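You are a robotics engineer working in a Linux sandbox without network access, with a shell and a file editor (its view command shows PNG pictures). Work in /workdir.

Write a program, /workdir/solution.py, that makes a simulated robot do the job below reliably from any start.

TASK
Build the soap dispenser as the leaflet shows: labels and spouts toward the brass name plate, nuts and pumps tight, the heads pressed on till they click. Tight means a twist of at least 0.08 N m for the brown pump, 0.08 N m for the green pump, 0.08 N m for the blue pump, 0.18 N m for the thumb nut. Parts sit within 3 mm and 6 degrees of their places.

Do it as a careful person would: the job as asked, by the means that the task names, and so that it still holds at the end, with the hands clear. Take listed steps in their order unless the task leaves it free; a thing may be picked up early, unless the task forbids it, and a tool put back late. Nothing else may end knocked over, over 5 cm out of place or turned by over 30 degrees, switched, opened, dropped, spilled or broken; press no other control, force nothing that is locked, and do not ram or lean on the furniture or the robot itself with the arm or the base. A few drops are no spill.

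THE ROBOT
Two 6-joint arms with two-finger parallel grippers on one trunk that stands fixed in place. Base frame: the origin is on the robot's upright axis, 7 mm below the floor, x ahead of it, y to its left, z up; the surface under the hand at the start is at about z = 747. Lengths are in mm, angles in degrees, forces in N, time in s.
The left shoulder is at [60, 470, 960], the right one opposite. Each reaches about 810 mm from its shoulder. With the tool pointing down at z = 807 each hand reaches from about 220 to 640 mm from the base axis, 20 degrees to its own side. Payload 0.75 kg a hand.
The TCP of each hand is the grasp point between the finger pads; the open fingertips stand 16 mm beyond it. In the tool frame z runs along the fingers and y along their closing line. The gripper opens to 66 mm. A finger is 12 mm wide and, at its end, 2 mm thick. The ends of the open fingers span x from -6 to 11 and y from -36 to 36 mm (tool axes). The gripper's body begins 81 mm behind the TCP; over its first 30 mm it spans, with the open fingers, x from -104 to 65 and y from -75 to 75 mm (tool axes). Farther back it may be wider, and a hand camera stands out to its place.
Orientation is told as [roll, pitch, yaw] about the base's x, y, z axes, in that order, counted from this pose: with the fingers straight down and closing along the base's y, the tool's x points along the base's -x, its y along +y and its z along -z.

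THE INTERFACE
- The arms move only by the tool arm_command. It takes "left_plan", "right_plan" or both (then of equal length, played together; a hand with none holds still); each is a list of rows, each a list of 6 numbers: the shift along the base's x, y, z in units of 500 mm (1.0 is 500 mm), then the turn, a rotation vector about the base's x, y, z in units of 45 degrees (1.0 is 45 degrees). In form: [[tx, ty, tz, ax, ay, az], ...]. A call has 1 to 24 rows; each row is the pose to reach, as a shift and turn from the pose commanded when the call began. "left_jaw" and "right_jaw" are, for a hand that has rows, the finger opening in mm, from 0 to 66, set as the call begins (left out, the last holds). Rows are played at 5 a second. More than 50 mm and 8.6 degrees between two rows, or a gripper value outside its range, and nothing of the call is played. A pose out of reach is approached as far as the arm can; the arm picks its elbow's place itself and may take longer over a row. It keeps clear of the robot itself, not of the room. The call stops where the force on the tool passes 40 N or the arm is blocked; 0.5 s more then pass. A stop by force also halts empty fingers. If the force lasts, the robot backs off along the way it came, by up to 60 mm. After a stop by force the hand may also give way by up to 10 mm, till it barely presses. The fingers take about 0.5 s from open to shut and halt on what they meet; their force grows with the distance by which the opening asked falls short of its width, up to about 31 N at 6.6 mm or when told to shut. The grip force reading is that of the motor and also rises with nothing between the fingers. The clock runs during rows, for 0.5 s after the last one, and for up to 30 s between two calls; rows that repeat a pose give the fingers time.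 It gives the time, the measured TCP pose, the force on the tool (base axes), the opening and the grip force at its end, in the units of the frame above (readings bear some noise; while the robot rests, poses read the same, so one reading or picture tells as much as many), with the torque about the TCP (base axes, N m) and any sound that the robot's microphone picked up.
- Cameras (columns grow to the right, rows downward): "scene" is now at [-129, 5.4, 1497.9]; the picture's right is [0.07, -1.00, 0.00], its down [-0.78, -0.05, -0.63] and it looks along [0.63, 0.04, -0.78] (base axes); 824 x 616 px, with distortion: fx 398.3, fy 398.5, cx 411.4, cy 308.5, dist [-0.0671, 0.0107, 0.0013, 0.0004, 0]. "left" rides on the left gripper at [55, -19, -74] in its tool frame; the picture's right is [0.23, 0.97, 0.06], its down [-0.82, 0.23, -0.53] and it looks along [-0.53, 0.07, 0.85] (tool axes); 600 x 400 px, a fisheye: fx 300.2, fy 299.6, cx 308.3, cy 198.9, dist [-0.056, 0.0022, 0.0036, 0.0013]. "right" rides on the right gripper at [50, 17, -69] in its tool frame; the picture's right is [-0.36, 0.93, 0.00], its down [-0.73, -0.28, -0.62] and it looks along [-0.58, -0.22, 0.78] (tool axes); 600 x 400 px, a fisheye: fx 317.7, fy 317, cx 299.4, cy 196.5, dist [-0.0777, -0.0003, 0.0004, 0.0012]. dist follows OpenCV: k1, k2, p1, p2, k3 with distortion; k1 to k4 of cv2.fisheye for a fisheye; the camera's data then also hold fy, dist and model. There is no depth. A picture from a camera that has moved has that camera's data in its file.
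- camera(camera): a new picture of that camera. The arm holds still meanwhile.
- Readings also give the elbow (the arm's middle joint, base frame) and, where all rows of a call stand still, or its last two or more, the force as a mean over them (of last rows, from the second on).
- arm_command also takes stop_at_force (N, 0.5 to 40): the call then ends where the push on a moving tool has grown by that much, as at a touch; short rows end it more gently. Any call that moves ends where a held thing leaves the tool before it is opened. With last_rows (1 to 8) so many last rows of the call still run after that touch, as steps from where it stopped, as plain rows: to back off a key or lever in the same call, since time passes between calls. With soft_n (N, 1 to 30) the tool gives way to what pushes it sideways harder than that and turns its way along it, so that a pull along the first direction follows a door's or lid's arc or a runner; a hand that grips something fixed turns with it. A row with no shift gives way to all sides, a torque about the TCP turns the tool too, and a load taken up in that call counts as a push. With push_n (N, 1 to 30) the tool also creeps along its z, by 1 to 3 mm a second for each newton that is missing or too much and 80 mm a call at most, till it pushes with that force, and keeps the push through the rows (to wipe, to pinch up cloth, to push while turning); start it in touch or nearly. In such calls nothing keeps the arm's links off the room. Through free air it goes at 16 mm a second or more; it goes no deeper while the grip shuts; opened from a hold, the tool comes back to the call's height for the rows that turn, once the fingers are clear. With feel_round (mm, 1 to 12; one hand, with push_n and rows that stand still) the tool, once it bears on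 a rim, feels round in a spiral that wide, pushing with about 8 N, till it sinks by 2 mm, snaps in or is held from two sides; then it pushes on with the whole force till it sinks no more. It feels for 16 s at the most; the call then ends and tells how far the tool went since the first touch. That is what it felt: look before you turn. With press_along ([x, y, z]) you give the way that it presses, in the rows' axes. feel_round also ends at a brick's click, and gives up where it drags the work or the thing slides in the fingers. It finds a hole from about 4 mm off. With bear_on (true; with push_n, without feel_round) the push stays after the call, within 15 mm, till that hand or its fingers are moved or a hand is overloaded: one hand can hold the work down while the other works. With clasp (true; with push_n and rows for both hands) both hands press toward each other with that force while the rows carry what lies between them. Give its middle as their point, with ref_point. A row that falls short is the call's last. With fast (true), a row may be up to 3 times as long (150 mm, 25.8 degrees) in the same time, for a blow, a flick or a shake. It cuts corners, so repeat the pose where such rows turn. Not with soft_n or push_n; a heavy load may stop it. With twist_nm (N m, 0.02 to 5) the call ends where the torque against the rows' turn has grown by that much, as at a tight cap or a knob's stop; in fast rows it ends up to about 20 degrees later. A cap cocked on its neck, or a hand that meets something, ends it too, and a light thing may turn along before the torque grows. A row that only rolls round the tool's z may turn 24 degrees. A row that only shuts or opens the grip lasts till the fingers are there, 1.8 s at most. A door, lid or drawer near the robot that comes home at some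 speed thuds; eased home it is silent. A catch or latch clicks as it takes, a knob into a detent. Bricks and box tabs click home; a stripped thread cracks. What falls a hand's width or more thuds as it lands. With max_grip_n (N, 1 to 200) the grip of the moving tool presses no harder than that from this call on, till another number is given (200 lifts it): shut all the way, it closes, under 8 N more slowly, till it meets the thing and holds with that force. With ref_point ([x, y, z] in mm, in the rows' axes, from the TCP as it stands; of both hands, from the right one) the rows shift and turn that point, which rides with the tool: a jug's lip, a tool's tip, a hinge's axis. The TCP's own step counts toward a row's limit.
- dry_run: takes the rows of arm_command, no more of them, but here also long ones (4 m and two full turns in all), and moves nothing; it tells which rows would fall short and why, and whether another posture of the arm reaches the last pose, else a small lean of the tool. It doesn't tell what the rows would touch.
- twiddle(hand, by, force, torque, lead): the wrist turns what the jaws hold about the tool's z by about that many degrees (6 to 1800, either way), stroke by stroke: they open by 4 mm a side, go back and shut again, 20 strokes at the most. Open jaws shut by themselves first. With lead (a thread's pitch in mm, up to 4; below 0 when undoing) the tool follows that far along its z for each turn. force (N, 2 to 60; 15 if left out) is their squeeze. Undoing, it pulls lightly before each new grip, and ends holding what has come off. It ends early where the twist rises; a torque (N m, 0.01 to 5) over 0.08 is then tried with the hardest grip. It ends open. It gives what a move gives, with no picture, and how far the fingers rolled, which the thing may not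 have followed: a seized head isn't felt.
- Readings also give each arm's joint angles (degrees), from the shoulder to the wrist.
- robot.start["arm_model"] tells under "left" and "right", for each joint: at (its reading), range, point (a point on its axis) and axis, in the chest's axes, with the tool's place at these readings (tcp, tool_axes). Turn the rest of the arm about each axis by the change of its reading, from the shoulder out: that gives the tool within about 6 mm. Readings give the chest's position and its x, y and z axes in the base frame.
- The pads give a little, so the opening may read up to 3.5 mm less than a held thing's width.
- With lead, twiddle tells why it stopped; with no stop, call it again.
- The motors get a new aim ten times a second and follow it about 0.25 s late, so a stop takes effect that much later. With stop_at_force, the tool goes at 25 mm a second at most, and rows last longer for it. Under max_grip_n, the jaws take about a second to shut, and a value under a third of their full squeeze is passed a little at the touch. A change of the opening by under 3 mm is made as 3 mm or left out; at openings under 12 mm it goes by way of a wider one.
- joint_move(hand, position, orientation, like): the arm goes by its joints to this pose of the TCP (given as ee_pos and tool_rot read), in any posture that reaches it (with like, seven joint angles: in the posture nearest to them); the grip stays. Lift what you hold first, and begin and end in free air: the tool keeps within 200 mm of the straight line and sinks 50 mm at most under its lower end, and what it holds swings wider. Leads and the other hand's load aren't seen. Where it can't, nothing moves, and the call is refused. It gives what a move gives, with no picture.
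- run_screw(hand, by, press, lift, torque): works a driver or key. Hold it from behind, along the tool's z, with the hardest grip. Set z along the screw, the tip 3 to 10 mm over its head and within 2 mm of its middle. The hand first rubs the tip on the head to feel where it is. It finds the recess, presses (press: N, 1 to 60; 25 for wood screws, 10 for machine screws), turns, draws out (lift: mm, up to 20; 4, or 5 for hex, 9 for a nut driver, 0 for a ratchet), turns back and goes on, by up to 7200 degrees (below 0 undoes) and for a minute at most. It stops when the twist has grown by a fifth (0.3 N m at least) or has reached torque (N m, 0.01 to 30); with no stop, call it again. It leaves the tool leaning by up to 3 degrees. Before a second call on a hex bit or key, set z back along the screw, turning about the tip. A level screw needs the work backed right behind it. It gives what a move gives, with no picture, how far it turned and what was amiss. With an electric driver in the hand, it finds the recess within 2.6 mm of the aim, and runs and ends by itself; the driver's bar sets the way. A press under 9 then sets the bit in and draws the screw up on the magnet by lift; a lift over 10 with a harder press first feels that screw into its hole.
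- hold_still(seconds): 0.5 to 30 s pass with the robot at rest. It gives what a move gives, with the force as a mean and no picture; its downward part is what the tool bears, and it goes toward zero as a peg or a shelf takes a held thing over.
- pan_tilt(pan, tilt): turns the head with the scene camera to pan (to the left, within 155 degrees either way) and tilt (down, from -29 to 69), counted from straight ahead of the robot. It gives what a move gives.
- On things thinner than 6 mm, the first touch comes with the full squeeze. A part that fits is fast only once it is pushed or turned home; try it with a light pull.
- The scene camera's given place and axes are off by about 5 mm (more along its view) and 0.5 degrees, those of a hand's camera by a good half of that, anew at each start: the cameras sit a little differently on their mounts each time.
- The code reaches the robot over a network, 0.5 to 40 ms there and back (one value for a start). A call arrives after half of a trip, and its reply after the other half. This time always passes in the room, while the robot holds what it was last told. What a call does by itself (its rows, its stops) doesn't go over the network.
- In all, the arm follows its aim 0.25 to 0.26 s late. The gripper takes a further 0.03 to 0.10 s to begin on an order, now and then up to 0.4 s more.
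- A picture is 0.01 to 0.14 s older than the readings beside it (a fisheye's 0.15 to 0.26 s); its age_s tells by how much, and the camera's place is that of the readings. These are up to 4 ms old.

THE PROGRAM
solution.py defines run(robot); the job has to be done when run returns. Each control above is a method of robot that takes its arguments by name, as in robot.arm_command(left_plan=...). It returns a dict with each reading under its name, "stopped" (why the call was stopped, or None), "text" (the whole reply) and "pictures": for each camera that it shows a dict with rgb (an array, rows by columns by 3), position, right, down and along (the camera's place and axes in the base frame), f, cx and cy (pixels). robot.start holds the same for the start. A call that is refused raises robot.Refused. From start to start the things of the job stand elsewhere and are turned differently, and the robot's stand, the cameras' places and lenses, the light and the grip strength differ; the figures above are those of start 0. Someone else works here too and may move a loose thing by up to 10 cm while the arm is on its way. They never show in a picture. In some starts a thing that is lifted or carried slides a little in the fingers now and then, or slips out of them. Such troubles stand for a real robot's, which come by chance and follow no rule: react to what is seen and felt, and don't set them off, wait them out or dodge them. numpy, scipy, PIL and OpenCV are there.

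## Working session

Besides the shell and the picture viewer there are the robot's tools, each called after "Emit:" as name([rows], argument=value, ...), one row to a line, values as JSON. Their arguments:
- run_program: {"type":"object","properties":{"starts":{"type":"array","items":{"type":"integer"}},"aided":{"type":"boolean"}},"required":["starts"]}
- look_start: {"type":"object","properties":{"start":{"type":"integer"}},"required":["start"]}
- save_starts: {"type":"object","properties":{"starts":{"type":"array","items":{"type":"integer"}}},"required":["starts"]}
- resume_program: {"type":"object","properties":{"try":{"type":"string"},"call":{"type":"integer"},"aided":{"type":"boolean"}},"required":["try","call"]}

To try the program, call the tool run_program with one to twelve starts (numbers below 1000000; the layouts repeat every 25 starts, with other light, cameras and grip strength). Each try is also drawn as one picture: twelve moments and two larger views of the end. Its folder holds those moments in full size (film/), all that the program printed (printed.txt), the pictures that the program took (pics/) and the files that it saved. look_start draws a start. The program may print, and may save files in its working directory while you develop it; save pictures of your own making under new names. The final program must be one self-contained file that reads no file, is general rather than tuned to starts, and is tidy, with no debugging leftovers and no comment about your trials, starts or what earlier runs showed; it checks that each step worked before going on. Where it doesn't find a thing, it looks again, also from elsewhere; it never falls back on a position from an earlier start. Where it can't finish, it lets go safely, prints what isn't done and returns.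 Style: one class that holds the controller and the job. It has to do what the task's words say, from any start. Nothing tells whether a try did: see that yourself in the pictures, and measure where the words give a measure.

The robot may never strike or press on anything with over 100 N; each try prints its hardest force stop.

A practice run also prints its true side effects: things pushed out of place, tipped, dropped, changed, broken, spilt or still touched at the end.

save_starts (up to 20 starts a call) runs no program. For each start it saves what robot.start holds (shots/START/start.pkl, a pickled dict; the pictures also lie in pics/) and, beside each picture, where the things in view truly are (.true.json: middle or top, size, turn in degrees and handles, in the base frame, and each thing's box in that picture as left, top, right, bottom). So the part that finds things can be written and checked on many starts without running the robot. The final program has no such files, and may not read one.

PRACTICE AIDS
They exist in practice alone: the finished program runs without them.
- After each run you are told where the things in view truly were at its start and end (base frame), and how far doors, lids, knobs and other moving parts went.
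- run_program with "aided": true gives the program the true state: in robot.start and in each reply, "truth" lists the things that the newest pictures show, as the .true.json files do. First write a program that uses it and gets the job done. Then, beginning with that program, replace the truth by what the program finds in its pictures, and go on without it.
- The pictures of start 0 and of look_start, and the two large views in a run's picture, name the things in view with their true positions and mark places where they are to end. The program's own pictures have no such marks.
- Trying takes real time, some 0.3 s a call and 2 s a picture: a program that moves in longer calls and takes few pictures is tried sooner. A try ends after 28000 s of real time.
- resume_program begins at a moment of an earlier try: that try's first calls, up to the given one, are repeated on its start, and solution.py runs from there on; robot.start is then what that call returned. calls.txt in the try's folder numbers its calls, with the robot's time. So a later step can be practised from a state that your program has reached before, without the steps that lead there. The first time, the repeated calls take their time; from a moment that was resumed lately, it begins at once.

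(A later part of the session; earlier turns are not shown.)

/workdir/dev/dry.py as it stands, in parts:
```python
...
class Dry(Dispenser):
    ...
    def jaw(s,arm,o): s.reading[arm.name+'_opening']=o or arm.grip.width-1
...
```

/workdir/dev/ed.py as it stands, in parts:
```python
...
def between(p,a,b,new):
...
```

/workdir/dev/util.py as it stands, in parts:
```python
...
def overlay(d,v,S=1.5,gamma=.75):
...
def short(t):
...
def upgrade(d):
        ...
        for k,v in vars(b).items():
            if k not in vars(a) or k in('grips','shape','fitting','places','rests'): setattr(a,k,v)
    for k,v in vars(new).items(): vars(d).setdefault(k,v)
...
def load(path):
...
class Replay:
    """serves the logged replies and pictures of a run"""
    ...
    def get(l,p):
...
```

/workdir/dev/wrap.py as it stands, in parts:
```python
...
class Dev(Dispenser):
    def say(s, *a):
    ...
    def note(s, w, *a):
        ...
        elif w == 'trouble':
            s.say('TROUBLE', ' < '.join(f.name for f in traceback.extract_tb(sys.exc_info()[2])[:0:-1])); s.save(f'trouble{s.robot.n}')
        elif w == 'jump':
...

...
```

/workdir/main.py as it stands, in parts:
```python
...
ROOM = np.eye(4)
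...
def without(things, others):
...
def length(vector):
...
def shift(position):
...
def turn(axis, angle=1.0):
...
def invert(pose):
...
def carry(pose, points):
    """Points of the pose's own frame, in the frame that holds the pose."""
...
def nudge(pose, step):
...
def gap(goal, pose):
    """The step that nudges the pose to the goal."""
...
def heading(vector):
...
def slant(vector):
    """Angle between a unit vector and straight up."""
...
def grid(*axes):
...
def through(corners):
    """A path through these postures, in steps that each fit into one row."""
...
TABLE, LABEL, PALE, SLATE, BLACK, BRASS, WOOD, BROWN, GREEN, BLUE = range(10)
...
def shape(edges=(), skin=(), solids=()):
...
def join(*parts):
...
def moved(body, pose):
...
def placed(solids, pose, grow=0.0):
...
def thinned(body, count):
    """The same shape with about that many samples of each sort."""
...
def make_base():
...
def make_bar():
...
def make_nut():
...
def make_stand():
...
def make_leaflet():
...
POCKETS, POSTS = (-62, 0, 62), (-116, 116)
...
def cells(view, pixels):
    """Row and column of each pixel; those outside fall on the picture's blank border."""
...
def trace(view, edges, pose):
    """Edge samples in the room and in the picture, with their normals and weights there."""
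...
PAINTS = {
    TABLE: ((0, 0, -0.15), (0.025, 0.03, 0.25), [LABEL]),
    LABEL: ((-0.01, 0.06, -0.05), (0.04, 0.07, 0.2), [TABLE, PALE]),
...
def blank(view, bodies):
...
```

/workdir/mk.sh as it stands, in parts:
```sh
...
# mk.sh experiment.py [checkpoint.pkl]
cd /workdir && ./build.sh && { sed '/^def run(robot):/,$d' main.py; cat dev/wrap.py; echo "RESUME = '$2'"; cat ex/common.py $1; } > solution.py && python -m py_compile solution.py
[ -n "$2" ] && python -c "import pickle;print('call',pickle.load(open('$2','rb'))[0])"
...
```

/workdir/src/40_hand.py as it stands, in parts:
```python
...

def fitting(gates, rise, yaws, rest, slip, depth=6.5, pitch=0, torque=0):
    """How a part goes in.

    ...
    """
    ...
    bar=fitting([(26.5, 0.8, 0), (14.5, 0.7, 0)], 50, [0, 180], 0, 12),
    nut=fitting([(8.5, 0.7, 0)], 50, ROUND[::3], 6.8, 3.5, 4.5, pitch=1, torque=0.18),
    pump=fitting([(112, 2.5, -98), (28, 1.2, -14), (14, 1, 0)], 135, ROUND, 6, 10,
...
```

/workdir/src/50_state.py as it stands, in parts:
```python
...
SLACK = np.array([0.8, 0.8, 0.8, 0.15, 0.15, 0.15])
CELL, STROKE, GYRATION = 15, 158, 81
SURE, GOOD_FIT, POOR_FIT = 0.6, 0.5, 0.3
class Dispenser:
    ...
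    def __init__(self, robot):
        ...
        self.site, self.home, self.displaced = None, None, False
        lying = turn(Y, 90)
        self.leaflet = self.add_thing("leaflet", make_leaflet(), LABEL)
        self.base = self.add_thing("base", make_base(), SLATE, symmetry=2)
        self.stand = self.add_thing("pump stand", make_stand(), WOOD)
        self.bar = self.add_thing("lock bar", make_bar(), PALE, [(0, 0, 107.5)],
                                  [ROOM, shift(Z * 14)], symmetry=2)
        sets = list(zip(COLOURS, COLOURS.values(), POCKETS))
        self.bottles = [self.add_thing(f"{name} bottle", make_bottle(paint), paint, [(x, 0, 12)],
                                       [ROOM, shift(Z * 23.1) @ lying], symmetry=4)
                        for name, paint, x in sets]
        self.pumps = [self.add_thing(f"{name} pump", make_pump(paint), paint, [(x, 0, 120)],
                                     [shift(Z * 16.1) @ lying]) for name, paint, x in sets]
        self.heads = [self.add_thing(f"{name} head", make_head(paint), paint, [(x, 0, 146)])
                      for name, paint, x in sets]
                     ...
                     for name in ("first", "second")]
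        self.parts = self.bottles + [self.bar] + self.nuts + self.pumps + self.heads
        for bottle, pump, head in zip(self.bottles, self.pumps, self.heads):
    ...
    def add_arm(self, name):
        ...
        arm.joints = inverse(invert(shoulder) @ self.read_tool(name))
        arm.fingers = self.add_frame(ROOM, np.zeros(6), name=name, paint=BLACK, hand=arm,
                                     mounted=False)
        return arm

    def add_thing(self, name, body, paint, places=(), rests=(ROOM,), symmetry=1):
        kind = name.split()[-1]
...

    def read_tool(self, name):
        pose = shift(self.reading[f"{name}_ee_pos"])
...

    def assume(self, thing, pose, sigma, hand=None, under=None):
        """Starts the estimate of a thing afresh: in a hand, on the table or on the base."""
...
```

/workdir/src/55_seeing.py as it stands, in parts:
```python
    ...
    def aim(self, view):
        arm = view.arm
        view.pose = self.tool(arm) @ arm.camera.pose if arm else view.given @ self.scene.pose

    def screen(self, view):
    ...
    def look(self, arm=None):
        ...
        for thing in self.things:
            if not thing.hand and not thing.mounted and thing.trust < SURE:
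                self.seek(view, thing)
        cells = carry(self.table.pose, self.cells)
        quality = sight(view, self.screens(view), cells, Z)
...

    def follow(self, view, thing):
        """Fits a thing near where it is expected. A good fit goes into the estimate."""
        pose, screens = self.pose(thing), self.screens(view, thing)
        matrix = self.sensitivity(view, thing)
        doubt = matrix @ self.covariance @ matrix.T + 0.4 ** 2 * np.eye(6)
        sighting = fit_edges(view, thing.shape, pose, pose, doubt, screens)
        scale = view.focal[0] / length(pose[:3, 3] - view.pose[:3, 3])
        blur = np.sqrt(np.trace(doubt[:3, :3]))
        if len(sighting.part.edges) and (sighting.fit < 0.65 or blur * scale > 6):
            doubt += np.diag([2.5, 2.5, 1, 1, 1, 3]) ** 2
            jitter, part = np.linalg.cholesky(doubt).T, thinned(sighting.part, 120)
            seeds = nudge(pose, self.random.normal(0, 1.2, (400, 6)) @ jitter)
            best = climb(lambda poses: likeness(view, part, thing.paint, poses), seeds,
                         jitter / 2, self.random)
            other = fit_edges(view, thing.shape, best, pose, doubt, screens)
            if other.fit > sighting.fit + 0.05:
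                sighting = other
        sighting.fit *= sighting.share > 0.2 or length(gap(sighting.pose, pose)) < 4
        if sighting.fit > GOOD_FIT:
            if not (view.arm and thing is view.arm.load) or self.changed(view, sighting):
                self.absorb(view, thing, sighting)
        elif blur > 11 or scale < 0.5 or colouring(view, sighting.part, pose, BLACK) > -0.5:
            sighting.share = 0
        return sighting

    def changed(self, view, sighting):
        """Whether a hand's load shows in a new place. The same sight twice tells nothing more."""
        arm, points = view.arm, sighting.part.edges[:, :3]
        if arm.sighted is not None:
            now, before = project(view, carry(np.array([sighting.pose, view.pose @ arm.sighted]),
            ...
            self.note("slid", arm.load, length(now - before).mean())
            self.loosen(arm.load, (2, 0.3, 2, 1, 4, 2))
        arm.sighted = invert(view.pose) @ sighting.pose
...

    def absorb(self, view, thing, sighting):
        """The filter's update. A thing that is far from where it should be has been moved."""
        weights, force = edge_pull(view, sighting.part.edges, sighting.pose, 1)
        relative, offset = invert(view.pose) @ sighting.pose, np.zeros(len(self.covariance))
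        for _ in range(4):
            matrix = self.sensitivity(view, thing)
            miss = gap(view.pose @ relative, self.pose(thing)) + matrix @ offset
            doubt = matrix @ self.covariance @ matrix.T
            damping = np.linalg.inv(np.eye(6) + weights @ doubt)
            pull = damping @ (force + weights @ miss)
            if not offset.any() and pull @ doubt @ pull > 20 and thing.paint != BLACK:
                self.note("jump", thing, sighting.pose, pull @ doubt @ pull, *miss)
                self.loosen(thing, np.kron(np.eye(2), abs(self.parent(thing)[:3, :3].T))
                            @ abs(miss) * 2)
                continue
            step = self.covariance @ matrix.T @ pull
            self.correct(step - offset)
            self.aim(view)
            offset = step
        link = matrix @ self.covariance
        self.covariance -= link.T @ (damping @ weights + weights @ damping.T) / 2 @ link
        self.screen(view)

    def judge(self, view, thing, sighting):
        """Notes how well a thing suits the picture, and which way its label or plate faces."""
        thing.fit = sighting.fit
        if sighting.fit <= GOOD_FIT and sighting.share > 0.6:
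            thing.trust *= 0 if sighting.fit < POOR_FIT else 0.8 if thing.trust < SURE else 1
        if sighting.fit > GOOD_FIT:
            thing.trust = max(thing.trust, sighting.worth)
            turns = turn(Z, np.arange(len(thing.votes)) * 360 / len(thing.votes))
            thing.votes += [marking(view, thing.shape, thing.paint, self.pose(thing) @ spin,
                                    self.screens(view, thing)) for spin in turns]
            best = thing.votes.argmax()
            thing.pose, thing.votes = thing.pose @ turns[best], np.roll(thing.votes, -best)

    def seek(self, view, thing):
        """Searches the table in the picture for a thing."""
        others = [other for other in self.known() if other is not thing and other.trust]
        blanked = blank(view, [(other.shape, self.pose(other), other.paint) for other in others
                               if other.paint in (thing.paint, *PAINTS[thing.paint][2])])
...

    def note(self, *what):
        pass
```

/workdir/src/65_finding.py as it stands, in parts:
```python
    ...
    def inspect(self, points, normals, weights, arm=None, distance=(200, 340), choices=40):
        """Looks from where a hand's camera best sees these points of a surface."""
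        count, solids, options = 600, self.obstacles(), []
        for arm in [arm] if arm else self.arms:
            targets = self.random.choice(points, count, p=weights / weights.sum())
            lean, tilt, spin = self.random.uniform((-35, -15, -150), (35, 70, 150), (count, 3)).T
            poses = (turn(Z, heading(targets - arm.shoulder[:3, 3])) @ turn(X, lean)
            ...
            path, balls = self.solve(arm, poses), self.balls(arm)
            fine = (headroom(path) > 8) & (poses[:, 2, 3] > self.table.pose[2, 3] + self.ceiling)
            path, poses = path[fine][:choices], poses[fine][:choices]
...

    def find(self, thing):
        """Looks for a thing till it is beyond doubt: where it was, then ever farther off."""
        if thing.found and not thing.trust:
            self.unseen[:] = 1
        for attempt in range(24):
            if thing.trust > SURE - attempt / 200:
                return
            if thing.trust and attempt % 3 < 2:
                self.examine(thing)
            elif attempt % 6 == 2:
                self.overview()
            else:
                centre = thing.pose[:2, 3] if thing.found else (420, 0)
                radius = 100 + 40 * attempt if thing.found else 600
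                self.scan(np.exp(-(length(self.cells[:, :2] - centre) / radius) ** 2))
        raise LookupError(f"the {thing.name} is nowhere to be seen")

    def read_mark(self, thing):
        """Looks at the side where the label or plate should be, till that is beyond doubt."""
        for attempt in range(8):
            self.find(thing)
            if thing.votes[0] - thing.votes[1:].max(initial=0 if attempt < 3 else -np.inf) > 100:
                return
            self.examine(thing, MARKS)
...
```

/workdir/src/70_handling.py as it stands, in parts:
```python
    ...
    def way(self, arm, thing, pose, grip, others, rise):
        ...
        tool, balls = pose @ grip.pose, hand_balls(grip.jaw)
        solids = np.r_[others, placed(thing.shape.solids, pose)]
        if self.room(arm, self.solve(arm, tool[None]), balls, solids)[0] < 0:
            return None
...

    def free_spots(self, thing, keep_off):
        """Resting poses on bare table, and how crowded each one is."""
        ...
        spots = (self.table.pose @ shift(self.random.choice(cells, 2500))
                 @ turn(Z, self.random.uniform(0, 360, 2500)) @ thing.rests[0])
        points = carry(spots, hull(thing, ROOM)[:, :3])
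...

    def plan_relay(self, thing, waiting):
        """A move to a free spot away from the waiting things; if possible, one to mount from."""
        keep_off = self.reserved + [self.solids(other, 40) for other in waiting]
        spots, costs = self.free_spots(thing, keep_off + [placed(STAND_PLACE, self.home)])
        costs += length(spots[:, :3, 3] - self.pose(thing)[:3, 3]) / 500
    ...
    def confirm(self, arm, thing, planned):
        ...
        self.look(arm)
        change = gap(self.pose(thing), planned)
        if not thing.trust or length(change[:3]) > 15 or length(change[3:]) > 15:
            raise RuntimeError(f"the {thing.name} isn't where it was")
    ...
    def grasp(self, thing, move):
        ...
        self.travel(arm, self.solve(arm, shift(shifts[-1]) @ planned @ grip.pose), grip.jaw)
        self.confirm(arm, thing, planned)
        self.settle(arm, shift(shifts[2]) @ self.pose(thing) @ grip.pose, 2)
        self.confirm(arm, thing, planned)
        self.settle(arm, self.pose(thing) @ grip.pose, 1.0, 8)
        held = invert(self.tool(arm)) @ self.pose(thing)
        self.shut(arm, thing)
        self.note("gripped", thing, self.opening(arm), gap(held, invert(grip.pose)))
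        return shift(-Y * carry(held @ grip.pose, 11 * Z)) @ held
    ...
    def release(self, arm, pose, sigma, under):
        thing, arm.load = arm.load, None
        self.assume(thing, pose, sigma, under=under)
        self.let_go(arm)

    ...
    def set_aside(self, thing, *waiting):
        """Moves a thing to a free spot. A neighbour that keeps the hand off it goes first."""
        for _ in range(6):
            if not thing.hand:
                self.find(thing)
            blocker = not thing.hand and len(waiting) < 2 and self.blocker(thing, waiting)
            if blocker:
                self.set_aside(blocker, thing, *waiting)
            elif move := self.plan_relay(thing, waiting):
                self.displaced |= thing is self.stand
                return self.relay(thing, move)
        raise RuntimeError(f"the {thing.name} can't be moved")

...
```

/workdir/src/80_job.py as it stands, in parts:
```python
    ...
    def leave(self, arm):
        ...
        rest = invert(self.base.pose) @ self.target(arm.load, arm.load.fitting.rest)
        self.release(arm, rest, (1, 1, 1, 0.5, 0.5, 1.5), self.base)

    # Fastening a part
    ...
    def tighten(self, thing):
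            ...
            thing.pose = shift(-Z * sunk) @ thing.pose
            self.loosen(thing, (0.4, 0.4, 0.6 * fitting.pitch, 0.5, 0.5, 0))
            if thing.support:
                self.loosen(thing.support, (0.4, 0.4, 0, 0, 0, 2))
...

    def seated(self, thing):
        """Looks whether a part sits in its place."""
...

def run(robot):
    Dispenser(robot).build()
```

View /workdir/v/a.png

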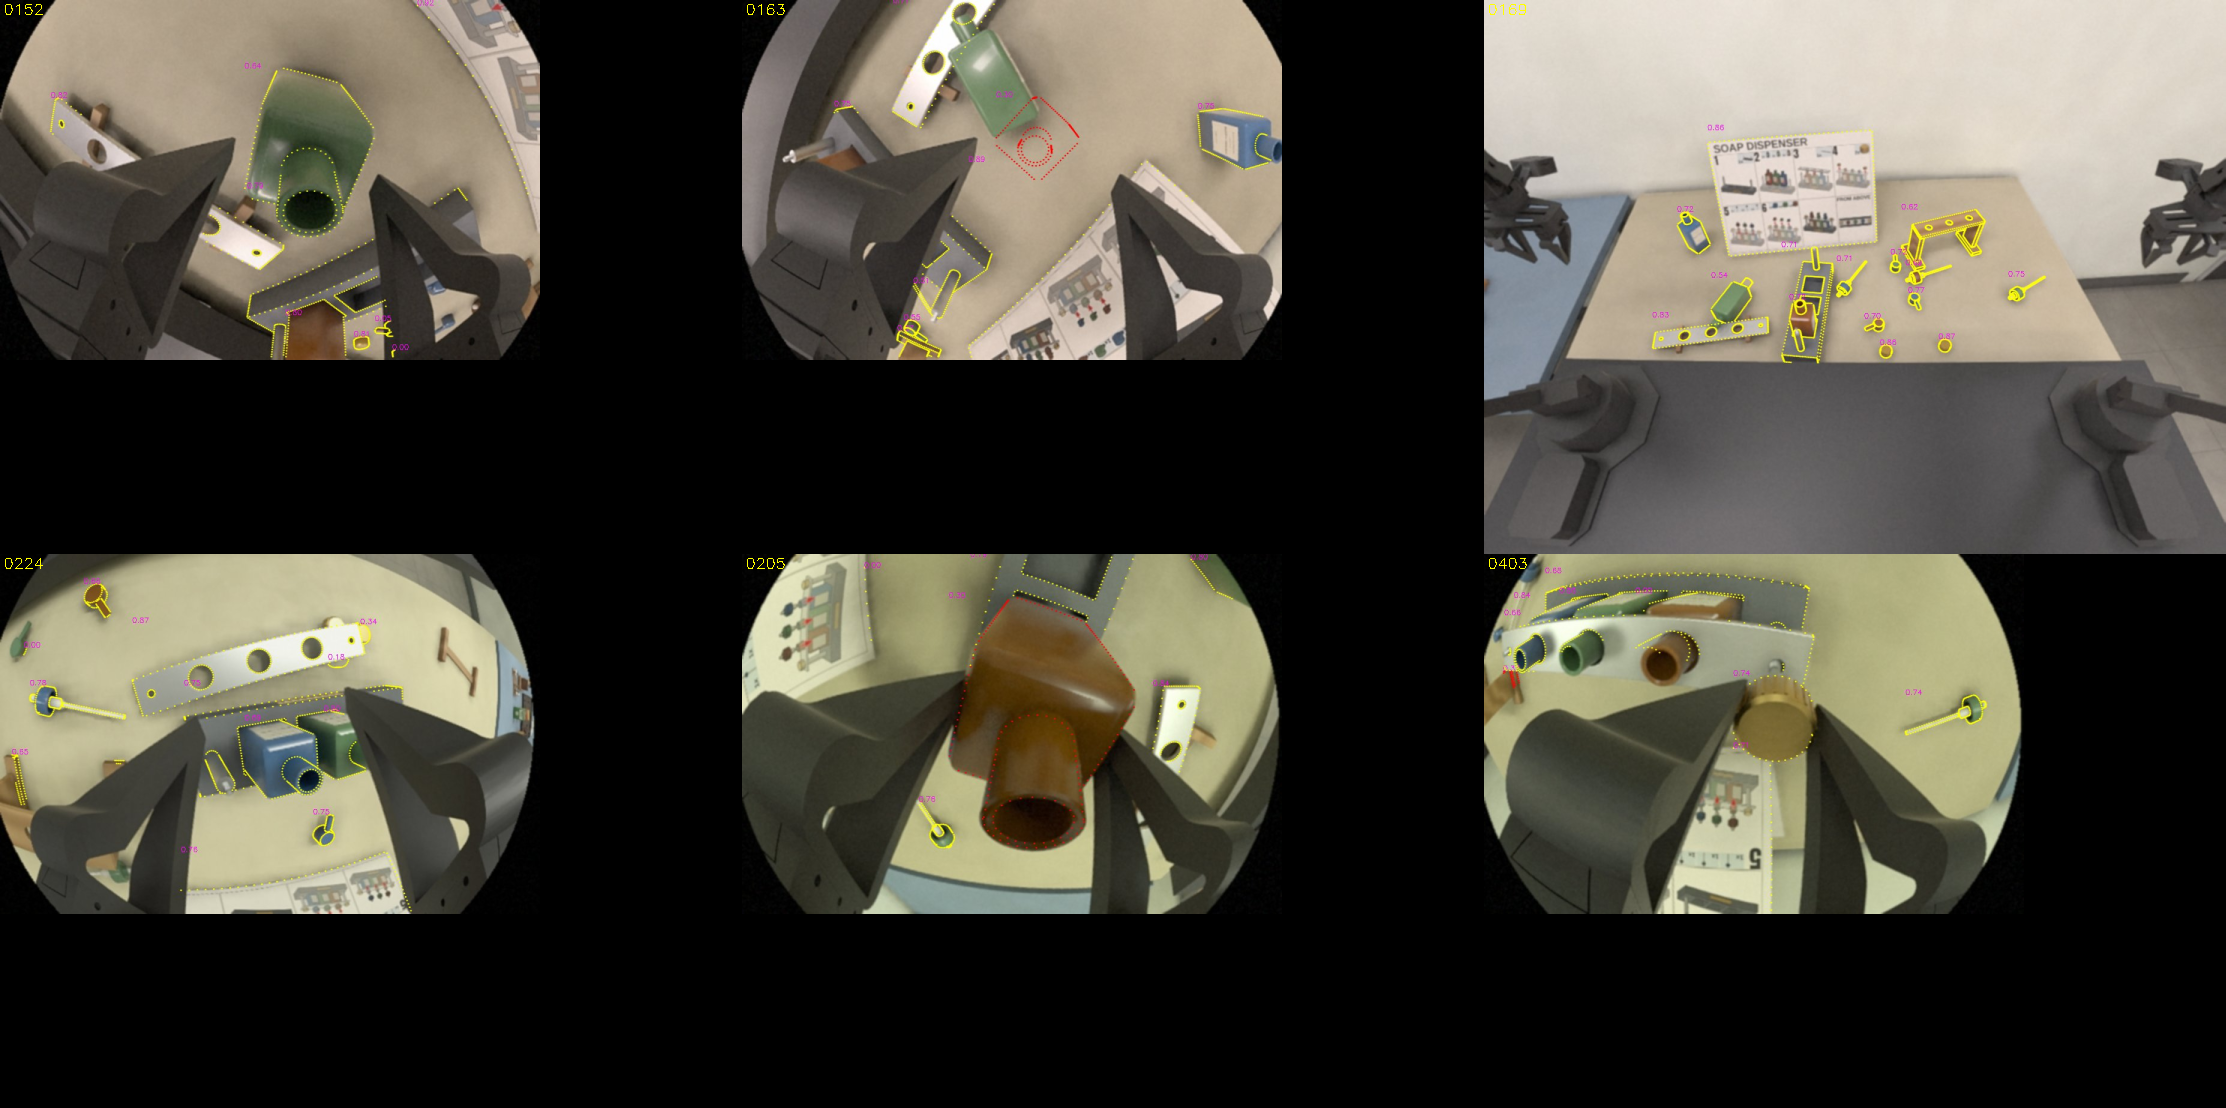

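```bash
cd /workdir && ./e <<'E'
between('src/50_state.py','        lying = turn(Y, 90)','        self.parts =','''        self.leaflet = self.add_thing("leaflet", make_leaflet(), LABEL)
        self.base = self.add_thing("base", make_base(), SLATE)
        self.stand = self.add_thing("pump stand", make_stand(), WOOD)
        self.bar = self.add_thing("lock bar", make_bar(), PALE, [(0, 0, 107.5)])
        self.bottles, self.pumps, self.heads = (
            [self.add_thing(f"{colour} {kind}", make(paint), paint, [(x, 0, level)])
             for (colour, paint), x in zip(COLOURS.items(), POCKETS)]
            for kind, make, level in (("bottle", make_bottle, 12), ("pump", make_pump, 120),
                                      ("head", make_head, 146)))
        self.nuts = [self.add_thing(f"{name} nut", make_nut(), BRASS, grid(POSTS, [0], [113.5]))
                     for name in ("first", "second")]
''')
between('src/50_state.py','    def add_thing','    def read_tool','''    def add_thing(self, name, body, paint, places=()):
        kind = name.split()[-1]
        twins = TWINS.get(kind, ROOM[None])
        self.things.append(self.add_frame(
            ROOM, np.zeros(6), name=name, kind=kind, shape=body, paint=paint, places=places,
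            rests=grounded(body, RESTS.get(kind, ROOM[None])), twins=twins,
            votes=np.zeros(len(twins)), round=kind in ("nut", "pump"), grips=GRIPS.get(kind),
            fitting=FITTINGS.get(kind), support=None, seat=ROOM, found=False, upset=0, hand=None,
            mounted=False, fast=False, done=False, fit=0, trust=0))
        return self.things[-1]

''')
sub('src/50_state.py','''paint=BLACK, hand=arm,
                                     mounted=False)''','''paint=BLACK, hand=arm,
                                     mounted=False, fitting=None, grips=None)''')
sub('src/50_state.py','''    def assume(self''','''    def freedom(self, thing):
        """How far a thing may well have moved unseen, within what holds it."""
        if thing.hand:
            return np.array([4, 0, 4, 0, 6, 0]) * bool(thing.grips)
        if thing.mounted:
            return np.array([0.5, 0.5, 1, 0, 0, 2 * (not thing.round)])
        tipped = 3 * bool(thing.upset)
        return np.array([2.5, 2.5, tipped, tipped, tipped, 3])

    def assume(self''')
sub('src/40_hand.py','''def fitting(gates''','''# How each thing can rest, the usual way first, and the turns that only its mark gives away
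RESTS = dict(stand=turn(X, (0, 101)), bottle=turn(Y, (0, 90)), pump=turn(Y, [90]),
             nut=turn(Y, (0, 90)), head=turn(Y, (0, 90, 90, 180)) @ turn(Z, (0, 14, 166, 0)))
TWINS = dict(base=turn(Z, (0, 180)), bottle=turn(Z, ROUND[::9]))


def grounded(body, poses):
    """The poses raised or lowered till the body just touches the ground."""
    return shift(-Z * carry(poses, body.skin[:, :3]).min(-2)) @ poses


def departure(thing, pose, other):
    """The distance and the angle between two poses of a thing. A round one's spin is no matter."""
    step = gap(invert(other) @ pose, ROOM)
    return length(step[:3]), slant(other[:3, :3].T @ pose[:3, 2]) if thing.round else length(step[3:])


def fitting(gates''')
between('src/55_seeing.py','    def follow(self','    def changed','''    def follow(self, view, thing):
        """Fits a thing near where it is expected. A good fit goes into the estimate."""
        pose, screens = self.pose(thing), self.screens(view, thing)
        matrix, held = self.sensitivity(view, thing), bool(view.arm) and thing is view.arm.load
        doubt = matrix @ self.covariance @ matrix.T + 0.4 ** 2 * np.eye(6)
        sighting = fit_edges(view, thing.shape, pose, pose, doubt, screens)
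        scale = view.focal[0] / length(pose[:3, 3] - view.pose[:3, 3])
        blur = np.sqrt(np.trace(doubt[:3, :3]))
        if len(sighting.part.edges) and (sighting.fit < 0.65 or blur * scale > 6):
            play = matrix[:, thing.slot] * self.freedom(thing)
            doubt += play @ play.T + 0.7 ** 2 * np.eye(6)
            jitter, part = np.linalg.cholesky(doubt).T, thinned(sighting.part, 120)
            seeds = nudge(pose, self.random.normal(0, 1.2, (400, 6)) @ jitter)
            best = climb(lambda poses: likeness(view, part, thing.paint, poses), seeds,
                         jitter / 2, self.random)
            other = fit_edges(view, thing.shape, best, pose, doubt, screens)
            if other.fit > sighting.fit + 0.05:
                sighting = other
        sighting.fit *= sighting.share > 0.2 or length(gap(sighting.pose, pose)) < 4
        sighting.fit **= 0.55 if held else 1  # a load is out of focus and in the shade
        if sighting.fit > GOOD_FIT:
            if not held or self.changed(view, sighting):
                self.absorb(view, thing, sighting)
        elif blur > 11 or scale < 0.5 or colouring(view, sighting.part, pose, BLACK) > -0.5:
            sighting.share = 0
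        return sighting

''')
sub('src/55_seeing.py','self.loosen(arm.load, (2, 0.3, 2, 1, 4, 2))','self.loosen(arm.load, self.freedom(arm.load) / 2)')
sub('src/55_seeing.py','''        arm, points = view.arm, sighting.part.edges[:, :3]
''','''        arm = view.arm
        points = sighting.part.edges[:, :3] * (Z if arm.load.round else 1)
''')
between('src/55_seeing.py','    def absorb(self','    def note','''    def absorb(self, view, thing, sighting):
        """The filter's update. A thing that is far from where it should be has been moved,
        if it can move that way; otherwise the sighting counts less."""
        weights, force = edge_pull(view, sighting.part.edges, sighting.pose, 1)
        relative, offset = invert(view.pose) @ sighting.pose, np.zeros(len(self.covariance))
        for stage in range(6):
            matrix = self.sensitivity(view, thing)
            miss = gap(view.pose @ relative, self.pose(thing)) + matrix @ offset
            doubt = matrix @ self.covariance @ matrix.T
            damping = np.linalg.inv(np.eye(6) + weights @ doubt)
            pull = damping @ (force + weights @ miss)
            surprise = pull @ doubt @ pull / 20
            if surprise > 1 and stage == 0:
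                self.note("jump", thing, sighting.pose, pull @ doubt @ pull, *miss)
                own = np.linalg.solve(matrix[:, thing.slot], miss)
                self.loosen(thing, (0.5 + 2 * abs(own)) * np.minimum(self.freedom(thing), 1))
            elif surprise > 1 and stage < 3 and thing.paint != BLACK:
                self.note("odd", thing, int(20 * surprise))
                weights, force = weights / (2 * surprise), force / (2 * surprise)
            else:
                step = self.covariance @ matrix.T @ pull
                self.correct(step - offset)
                self.aim(view)
                offset = step
        link = matrix @ self.covariance
        self.covariance -= link.T @ (damping @ weights + weights @ damping.T) / 2 @ link
        self.screen(view)

    def judge(self, view, thing, sighting):
        """Notes how well a thing suits the picture, and which way its mark faces."""
        thing.fit = sighting.fit
        if sighting.fit <= GOOD_FIT and sighting.share > 0.6:
            thing.trust *= 0 if sighting.fit < POOR_FIT else 0.8 if thing.trust < SURE else 1
        if sighting.fit > GOOD_FIT:
            thing.trust = max(thing.trust, sighting.worth)
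            thing.votes += [marking(view, thing.shape, thing.paint, self.pose(thing) @ twin,
                                    self.screens(view, thing)) for twin in thing.twins]
            best = thing.votes.argmax()
            thing.pose, thing.votes = thing.pose @ thing.twins[best], np.roll(thing.votes, -best)

    def stances(self, thing, leaning):
        """Poses in which to look for a thing: its usual one, or any after an upset."""
        rests = thing.rests if thing.upset else thing.rests[:1]
        if leaning:
            rests = turn(self.random.normal(0, 22, (300, 3))) @ self.random.choice(rests, 300)
            rests = shift(110 * Z * self.random.random((300, 1)) ** 6) @ grounded(thing.shape, rests)
        elif thing is self.bar:
            rests = shift(np.outer((14, 0)[:1 + thing.found], Z))
        return self.table.pose @ rests

    def seek(self, view, thing, leaning):
        """Searches the picture for a thing, flat on the table or leaning on something."""
        others = [other for other in without(self.known(), [thing]) if other.trust]
        blanked = blank(view, [(other.shape, self.pose(other), other.paint) for other in others
                               if other.paint in (thing.paint, *PAINTS[thing.paint][2])])
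        screens = np.concatenate([self.deck] + [view.solids[other.name] for other in others])
        taken = np.concatenate([self.deck] + [self.solids(other, -1) for other in others
                                              if other.trust > SURE])
        middle = thing.shape.skin[thing.shape.skin[:, 7] == thing.paint, :3].mean(0)
        size = length(thing.shape.skin[:, :3] - middle).mean()
        jitter = np.diag(np.repeat([2 + size / 10, min(500 / size, 30)], 3)
                         * (1, 1, leaning, leaning / 2, leaning / 2, 1))
        doubt = np.diag((5, 5, 6, 6, 6, 5) if thing.upset else (5, 5, 3, 1, 1, 5)) ** 2
        coarse, best = moved(thinned(thing.shape, 130), shift(-middle)), None
        yaws = (-120, -60) if thing is self.leaflet else (0, 360)
        seeds = guesses(blanked, thing, self.stances(thing, leaning), yaws, screens,
                        self.random) @ shift(middle)
        for _ in range(6 if thing.upset else 3):
            if len(seeds) < 20 or (best and best.fit > 0.7 + 0.1 * thing.upset):
                break
            pose = climb(lambda poses: likeness(blanked, coarse, thing.paint, poses)
                         * in_area(poses[..., :3, 3]), seeds, jitter, self.random)
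            seeds = seeds[(length(seeds[:, :3, 3] - pose[:3, 3]) > 20 + size)
                          | (seeds[:, :3, 2] @ pose[:3, 2] < (0.7 if thing.upset else -1))]
            overlap = np.mean(clearance(taken, carry(pose, coarse.skin[:, :3])) < 0)
            pose = pose @ shift(-middle)
            sighting = fit_edges(blanked, thing.shape, pose, pose, doubt, self.screens(view, thing))
            sighting.worth *= 1 - 0.1 * leaning - 0.05 * (pose[2, 2] < thing.rests[0, 2, 2] - 0.5)
            self.note("seek", thing, pose, sighting.fit, sighting.share, sighting.worth, overlap,
                      slant(pose[:3, 2]) / 100)
            if (sighting.fit * min(0.5 + sighting.share, 1) > GOOD_FIT + 0.05 * leaning
                    and sighting.share > 0.4 and overlap < 0.1
                    and sighting.worth > (best.worth if best else 0)):
                best, start = sighting, pose
        if best and best.worth > thing.trust + 0.04:
            tipped = 8 if leaning else 2 if thing.upset else 0.25
            self.assume(thing, start, (30, 30, tipped, tipped, tipped, 15), under=self.table)
            thing.votes[:] = 0
            self.absorb(view, thing, best)
            self.judge(view, thing, best)

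''')
sub('src/55_seeing.py','''            if not thing.hand and not thing.mounted and thing.trust < SURE:
                self.seek(view, thing)
''','''            for leaning in range(max(thing.upset, 1)):
                if not thing.hand and not thing.mounted and thing.trust < SURE:
                    self.seek(view, thing, leaning)
''')
between('src/65_finding.py','    def find(self','    def read_mark','''    def find(self, thing):
        """Looks for a thing till it is beyond doubt: where it was, then ever farther off and
        in ever stranger stances."""
        if thing.found and not thing.trust:
            self.unseen[:] = 1
        for attempt in range(24):
            if thing.trust > SURE - attempt / 200:
                break
            thing.upset = max(thing.upset, min(attempt // (2 if thing.found else 8), 2))
            if thing.trust and attempt % 3 < 2:
                self.examine(thing)
            elif attempt % 6 == 2:
                self.overview()
            else:
                centre = thing.pose[:2, 3] if thing.found else (420, 0)
                radius = 100 + 40 * attempt if thing.found else 600
                self.scan(np.exp(-(length(self.cells[:, :2] - centre) / radius) ** 2))
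        else:
            raise LookupError(f"the {thing.name} is nowhere to be seen")
        if thing.round and abs(thing.pose[2, 2]) < 0.9:
            thing.pose = thing.pose @ turn(Z, heading(-thing.pose[2]))

''')
sub('src/65_finding.py','''            if thing.votes[0] - thing''','''            if slant(thing.pose[:3, 2]) > 30:
                return
            if thing.votes[0] - thing''')
sub('src/65_finding.py','''        count, solids, options = 600, self.obstacles(), []
''','''        count, solids, options = 600, self.obstacles(), []
        astray = any(not thing.trust for thing in (self.base, self.stand, *self.bottles))
        lowest = self.table.pose[2, 3] + max(self.ceiling, 150 * astray)
''')
sub('src/65_finding.py','> self.table.pose[2, 3] + self.ceiling)','> lowest)')
E
./build.sh; cat > dev/t30.py <<'E'
from util import *
# replay looks of a run from a checkpoint with a thing declared upset
class R(Dispenser):
    def note(s,w,*a):
        if w=='look': print(s.robot.n,' '.join(f"{short(t)}{'?'*(not t.trust)}{t.fit*100:.0f}" for t in s.known() if t.fit or not t.trust)); cv2.imwrite(f'/tmp/o{s.robot.n}.jpg',overlay(s,a[0]))
        elif w=='seek': print('   seek',short(a[0]),a[1][:3,3].round(),(100*np.array(a[2:])).astype(int))
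        elif w=='jump': print('   jump',short(a[0]),np.round(a[2:],1))
        else: print('  ',w,*[getattr(x,'name',x) for x in a])
def again(run,ck,upto,prep=None):
    d,truth=load(f'{run}/{ck}.pkl'); n0=pickle.load(open(f'/workdir/runs/{run}/{ck}.pkl','rb'))[0]; d.__class__=R
    r=Replay(run); d.robot=r
    while r.log[r.i][0]<=n0: r.j+=r.log[r.i][1]=='camera'; r.i+=1
    if prep: prep(d)
    while r.i<len(r.log) and r.log[r.i][0]<=upto:
        n,nm,k,o=r.log[r.i]; r.n=n
        if nm=='camera': d.look({a.name:a for a in d.arms}.get(k['camera']))
        else: d.call(nm)
    return d
if __name__=='__main__':
    def prep(d):
        for a in d.arms:
            if a.load: t=a.load; a.load=None; d.assume(t,d.table.pose@shift(d.pose(t)[:3,3]*(1,1,0))@t.rests[0],(30,30,.3,.2,.2,15),under=d.table); t.trust=0; t.upset=int(sys.argv[4]); d.t=t
    t0=time.time(); d=again(sys.argv[1],sys.argv[2],int(sys.argv[3]),prep); print(d.t.pose[:3],d.t.trust,time.time()-t0)
E
sed -i "s/'places','rests')/'places','rests','twins')/" dev/util.py; python dev/t30.py 034_start0 trouble156 171 1; python dev/t30.py 034_start11 trouble218 226 1
```

```text
   seek gB: [406. 282. 767.] [80 99 76  1 90]
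163 lf:89 base:75 st:57 bar:71 gB:81 bB:75 bP:51 gH:55
166 lf:90 base:71 bar:76 rB:79 gB:66 bB:82 bP:68
169 lf:86 base:71 st:62 bar:86 rB:72 gB:64 bB:72 rP:69 gP:76 bP:71 rH:71 gH:72 bH:77 1N:87 2N:86
171 lf:87 base:79 st:68 bar:85 rB:78 gB:68 bB:84 rP:71 gP:57 bP:66 rH:66 gH:63 bH:41
[[ -0.08  -0.35  -0.93 403.64]
 [ -0.02  -0.94   0.35 283.41]
 [ -1.     0.04   0.07 768.  ]] 0.7664105003588623 3.757960796356201
   seek bar: [453. 502. 744.] [12 54 11  0  0]
   seek bar: [ 331. -166.  758.] [56 99 56  0  0]
   seek bar: [323. 512. 758.] [ 8 99  8  0  0]
   seek bar: [366. 679. 758.] [10 99  9  0  0]
   seek bar: [509. 486. 744.] [ 0 32  0  0  0]
   seek bar: [255. 529. 758.] [11 92 10  0  0]
224 lf:76 base:75 st:65 bar:57 gB:80 bB:69 bP:78 rH:66 bH:75 1N:34 2N:18
[[   0.05    1.      0.05  330.96]
 [  -1.      0.05   -0.08 -164.98]
 [  -0.08   -0.04    1.    757.24]] 0.5670099032213634 2.051506519317627
```

```bash
cd /workdir && ./e <<'E'
sub('src/70_handling.py','''        change = gap(self.pose(thing), planned)
        if not thing.trust or length(change[:3]) > 15 or length(change[3:]) > 15:''','''        if not thing.trust or max(departure(thing, self.pose(thing), planned)) > 15:''')
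sub('src/70_handling.py','''        self.confirm(arm, thing, planned)
        self.settle(arm, shift(shifts[2])''','''        self.confirm(arm, thing, planned)
        path = self.solve(arm, shift(shifts) @ self.pose(thing) @ grip.pose)
        if self.room(arm, path, self.balls(arm), self.obstacles(thing)[1:]).min() < -4:
            raise RuntimeError(f"something has come in the way to the {thing.name}")
        if length(shifts[-1] * (1, 1, 0)) > 60:
            self.swing(arm, through([arm.joints, path[-2]]))
        self.settle(arm, shift(shifts[2])''')
sub('src/70_handling.py','''        thing, arm.load = arm.load, None
''','''        thing, arm.load = arm.load, None
        thing.upset = 0
''')
sub('src/70_handling.py','''    def free_spots(self, thing, keep_off):''','''    def free_spots(self, thing, rests, keep_off):''')
sub('src/70_handling.py','''2500)) @ thing.rests[0])''','''2500)) @ self.random.choice(rests, 2500))''')
sub('src/70_handling.py','''    def plan_relay(self, thing, waiting):''','''    def plan_relay(self, thing, rests, waiting):''')
sub('src/70_handling.py','''self.free_spots(thing, keep_off''','''self.free_spots(thing, rests, keep_off''')
sub('src/70_handling.py','''        """Moves a thing to a free spot. A neighbour that keeps the hand off it goes first."""
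        for _ in range(6):
            if not thing.hand:
                self.find(thing)
''','''        """Moves a thing to a free spot. A neighbour that keeps the hand off it goes first.

        What can't be set down in its usual stance is laid on its side, or let go a bit higher.
        """
        for attempt in range(7):
            rests = thing.rests[:1 + (attempt > 2)]
            if thing.hand:
                rests = shift(2.5 * attempt * Z) @ rests
            else:
                self.find(thing)
''')
sub('src/70_handling.py','self.plan_relay(thing, waiting)','self.plan_relay(thing, rests, waiting)')
sub('src/70_handling.py','''        solids = np.r_[others, placed(thing.shape.solids, pose)]
''','''        solids = others if thing.hand else np.r_[others, placed(thing.shape.solids, pose)]
''')
sub('src/40_hand.py','6.8, 3.5, 4.5, pitch=1','6.8, 4.5, 4.5, pitch=1')
sub('src/80_job.py','''        self.release(arm, rest, (1, 1, 1, 0.5, 0.5, 1.5), self.base)
''','''        self.loosen(self.base, JOLT)
        self.release(arm, rest, (1, 1, 1, 0.5, 0.5, 1.5), self.base)
''')
sub('src/80_job.py','''            self.loosen(thing, (0.4, 0.4, 0.6 * fitting.pitch, 0.5, 0.5, 0))
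''','''            self.loosen(thing, (0.3, 0.3, 0.6 * fitting.pitch, 0, 0, 0))
            self.loosen(self.base, JOLT)
''')
sub('src/50_state.py','CELL, STROKE','JOLT = np.array([0.5, 0.5, 0, 0, 0, 0.2])\nCELL, STROKE')
between('src/80_job.py','    def seated(self','def run(robot)','''    def present(self, thing):
        """Whether a mounted part is still there. One that didn't show is looked at anew."""
        for _ in range(3):
            if thing.fit <= GOOD_FIT:
                self.examine(thing)
        return thing.trust > 0

    def seated(self, thing):
        distance, angle = departure(thing, self.pose(thing), self.target(thing, 1))
        self.note("seated", thing, self.miss(thing), int(100 * thing.fit), int(100 * thing.trust))
        return distance < 3 + thing.fast and angle < 6

    def install(self, thing):
        if self.stretch(self.base.pose) > 599:
            self.place_base()
        if thing.mounted and not self.present(thing):
            self.lose(thing)
        if not thing.mounted or (thing.kind in ("bottle", "bar") and not self.seated(thing)):
            self.mount(thing)
        if thing.fitting.pitch and not thing.fast:
            self.tighten(thing)
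        elif thing.kind == "head" and not thing.fast:
            self.press_home(thing)
        thing.done = self.present(thing) and self.seated(thing)
        if not thing.done:
            self.loosen(thing, 2 * self.freedom(thing))
            self.examine(thing)
            thing.done = self.present(thing) and self.seated(thing)
        if not thing.done and not (thing.fast and thing.trust):
            raise RuntimeError(f"the {thing.name} doesn't sit in its place")

    # The job

    def lose(self, thing):
        """Takes a thing to have fallen, and to lie somewhere below where it was."""
        place = shift(self.pose(thing)[:3, 3] * (1, 1, 0))
        self.assume(thing, self.table.pose @ place @ thing.rests[0], (30, 30, 1, 1, 1, 15),
                    under=self.table)
        thing.trust, thing.upset, thing.fast = 0, 1, False
        thing.votes[:] = 0

    def engaged(self, thing):
        """Whether a part in the hand is down on its seat, where a thread may have caught it."""
        miss = self.miss(thing)
        return thing.fitting and length(miss[:2]) < 4 and miss[2] < thing.fitting.rest + 3

    def recover(self):
        """Gets the hands free and clear after a mishap."""
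        for arm in self.arms:
            if arm.grip and (arm.load or not arm.parked):
                thing = arm.load
                self.push(arm, arm.joints, 0)
                if thing and self.opening(arm) < 4.5:
                    self.lose(thing)
                    arm.load = None
                elif thing and self.engaged(thing):
                    self.leave(arm)
                if not arm.load:
                    self.jaw(arm, arm.grip.jaw)
                self.retreat(arm)
                self.look(arm)
                if arm.load:
                    self.set_aside(arm.load)

    def attempt(self, step, *arguments):
        """Does a step, starting it afresh after a mishap, and tells whether it worked."""
        for retry in range(9):
            try:
                if retry:
                    self.recover()
                step(*arguments)
                return True
            except (RuntimeError, LookupError, ValueError, self.robot.Refused) as trouble:
                print(f"Trouble: {trouble}")
                self.note("trouble")
        return False

    def build(self):
        if (self.home is not None or self.attempt(self.survey)) and (
                any(part.mounted for part in self.parts) or self.attempt(self.place_base)):
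            for part in self.parts:
                if part.done:
                    continue
                self.note("begin", part)
                if not self.attempt(self.install, part):
                    break
        for step in (self.recover, self.restore_stand, self.overview):
            self.attempt(step)
        missing = [part.name for part in self.parts if not part.done]
        print("Not done: " + ", ".join(missing) if missing else "The dispenser is built.")


''')
sub('src/50_state.py','seat=ROOM, found','seat=shift(-100 * Z), found')
sub('dev/wrap.py',"s.say('TROUBLE', ","s.troubles = getattr(s, 'troubles', 0) + 1; assert s.troubles < 14 and s.reading['t'] < 3300\n            s.say('TROUBLE', ")
E
./build.sh;  export OMP_NUM_THREADS=1; (python dev/dry.py 1 20 & python dev/dry.py 1 1; wait); ./mk.sh ex/job.py; grep VERDICT runs/034_start20/dev.txt
```

```text
20 OK cpu 9 moves 14 rows 2352 site116[-75  45]2.7 bH:l1.8 base:l1.3 site-116[0 0]0.2 rB:l0.8 gB:l0.8 bB:l0.8 bar:l2.4 1N:r3.0 2N:l3.2 rP:l3.8 gP:r3.5 bP:l3.5 rH:l1.2 gH:l0.8 bH:l0.7
1 OK cpu 14 moves 19 rows 2949 site0[-120  -45]3.4 1N:r1.8 st:r3.1 gP:r5.4 st:r2.0 base:l1.2 site0[-45 -15]1.7 base:l1.0 site-116[0 0]0.1 rB:l0.6 gB:l0.7 bB:l0.9 bar:l1.5 1N:r1.9 2N:l4.2 rP:r3.9 gP:r3.4 bP:r3.4 rH:r2.5 gH:l1.3 bH:l6.8 bH:l1.2
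[927] VERDICT 10 done worst [2.58 2.21] rH:[0.49 2.1  1.11 0.   0.79] bH:[0.37 2.41 0.86 0.   0.79]
```

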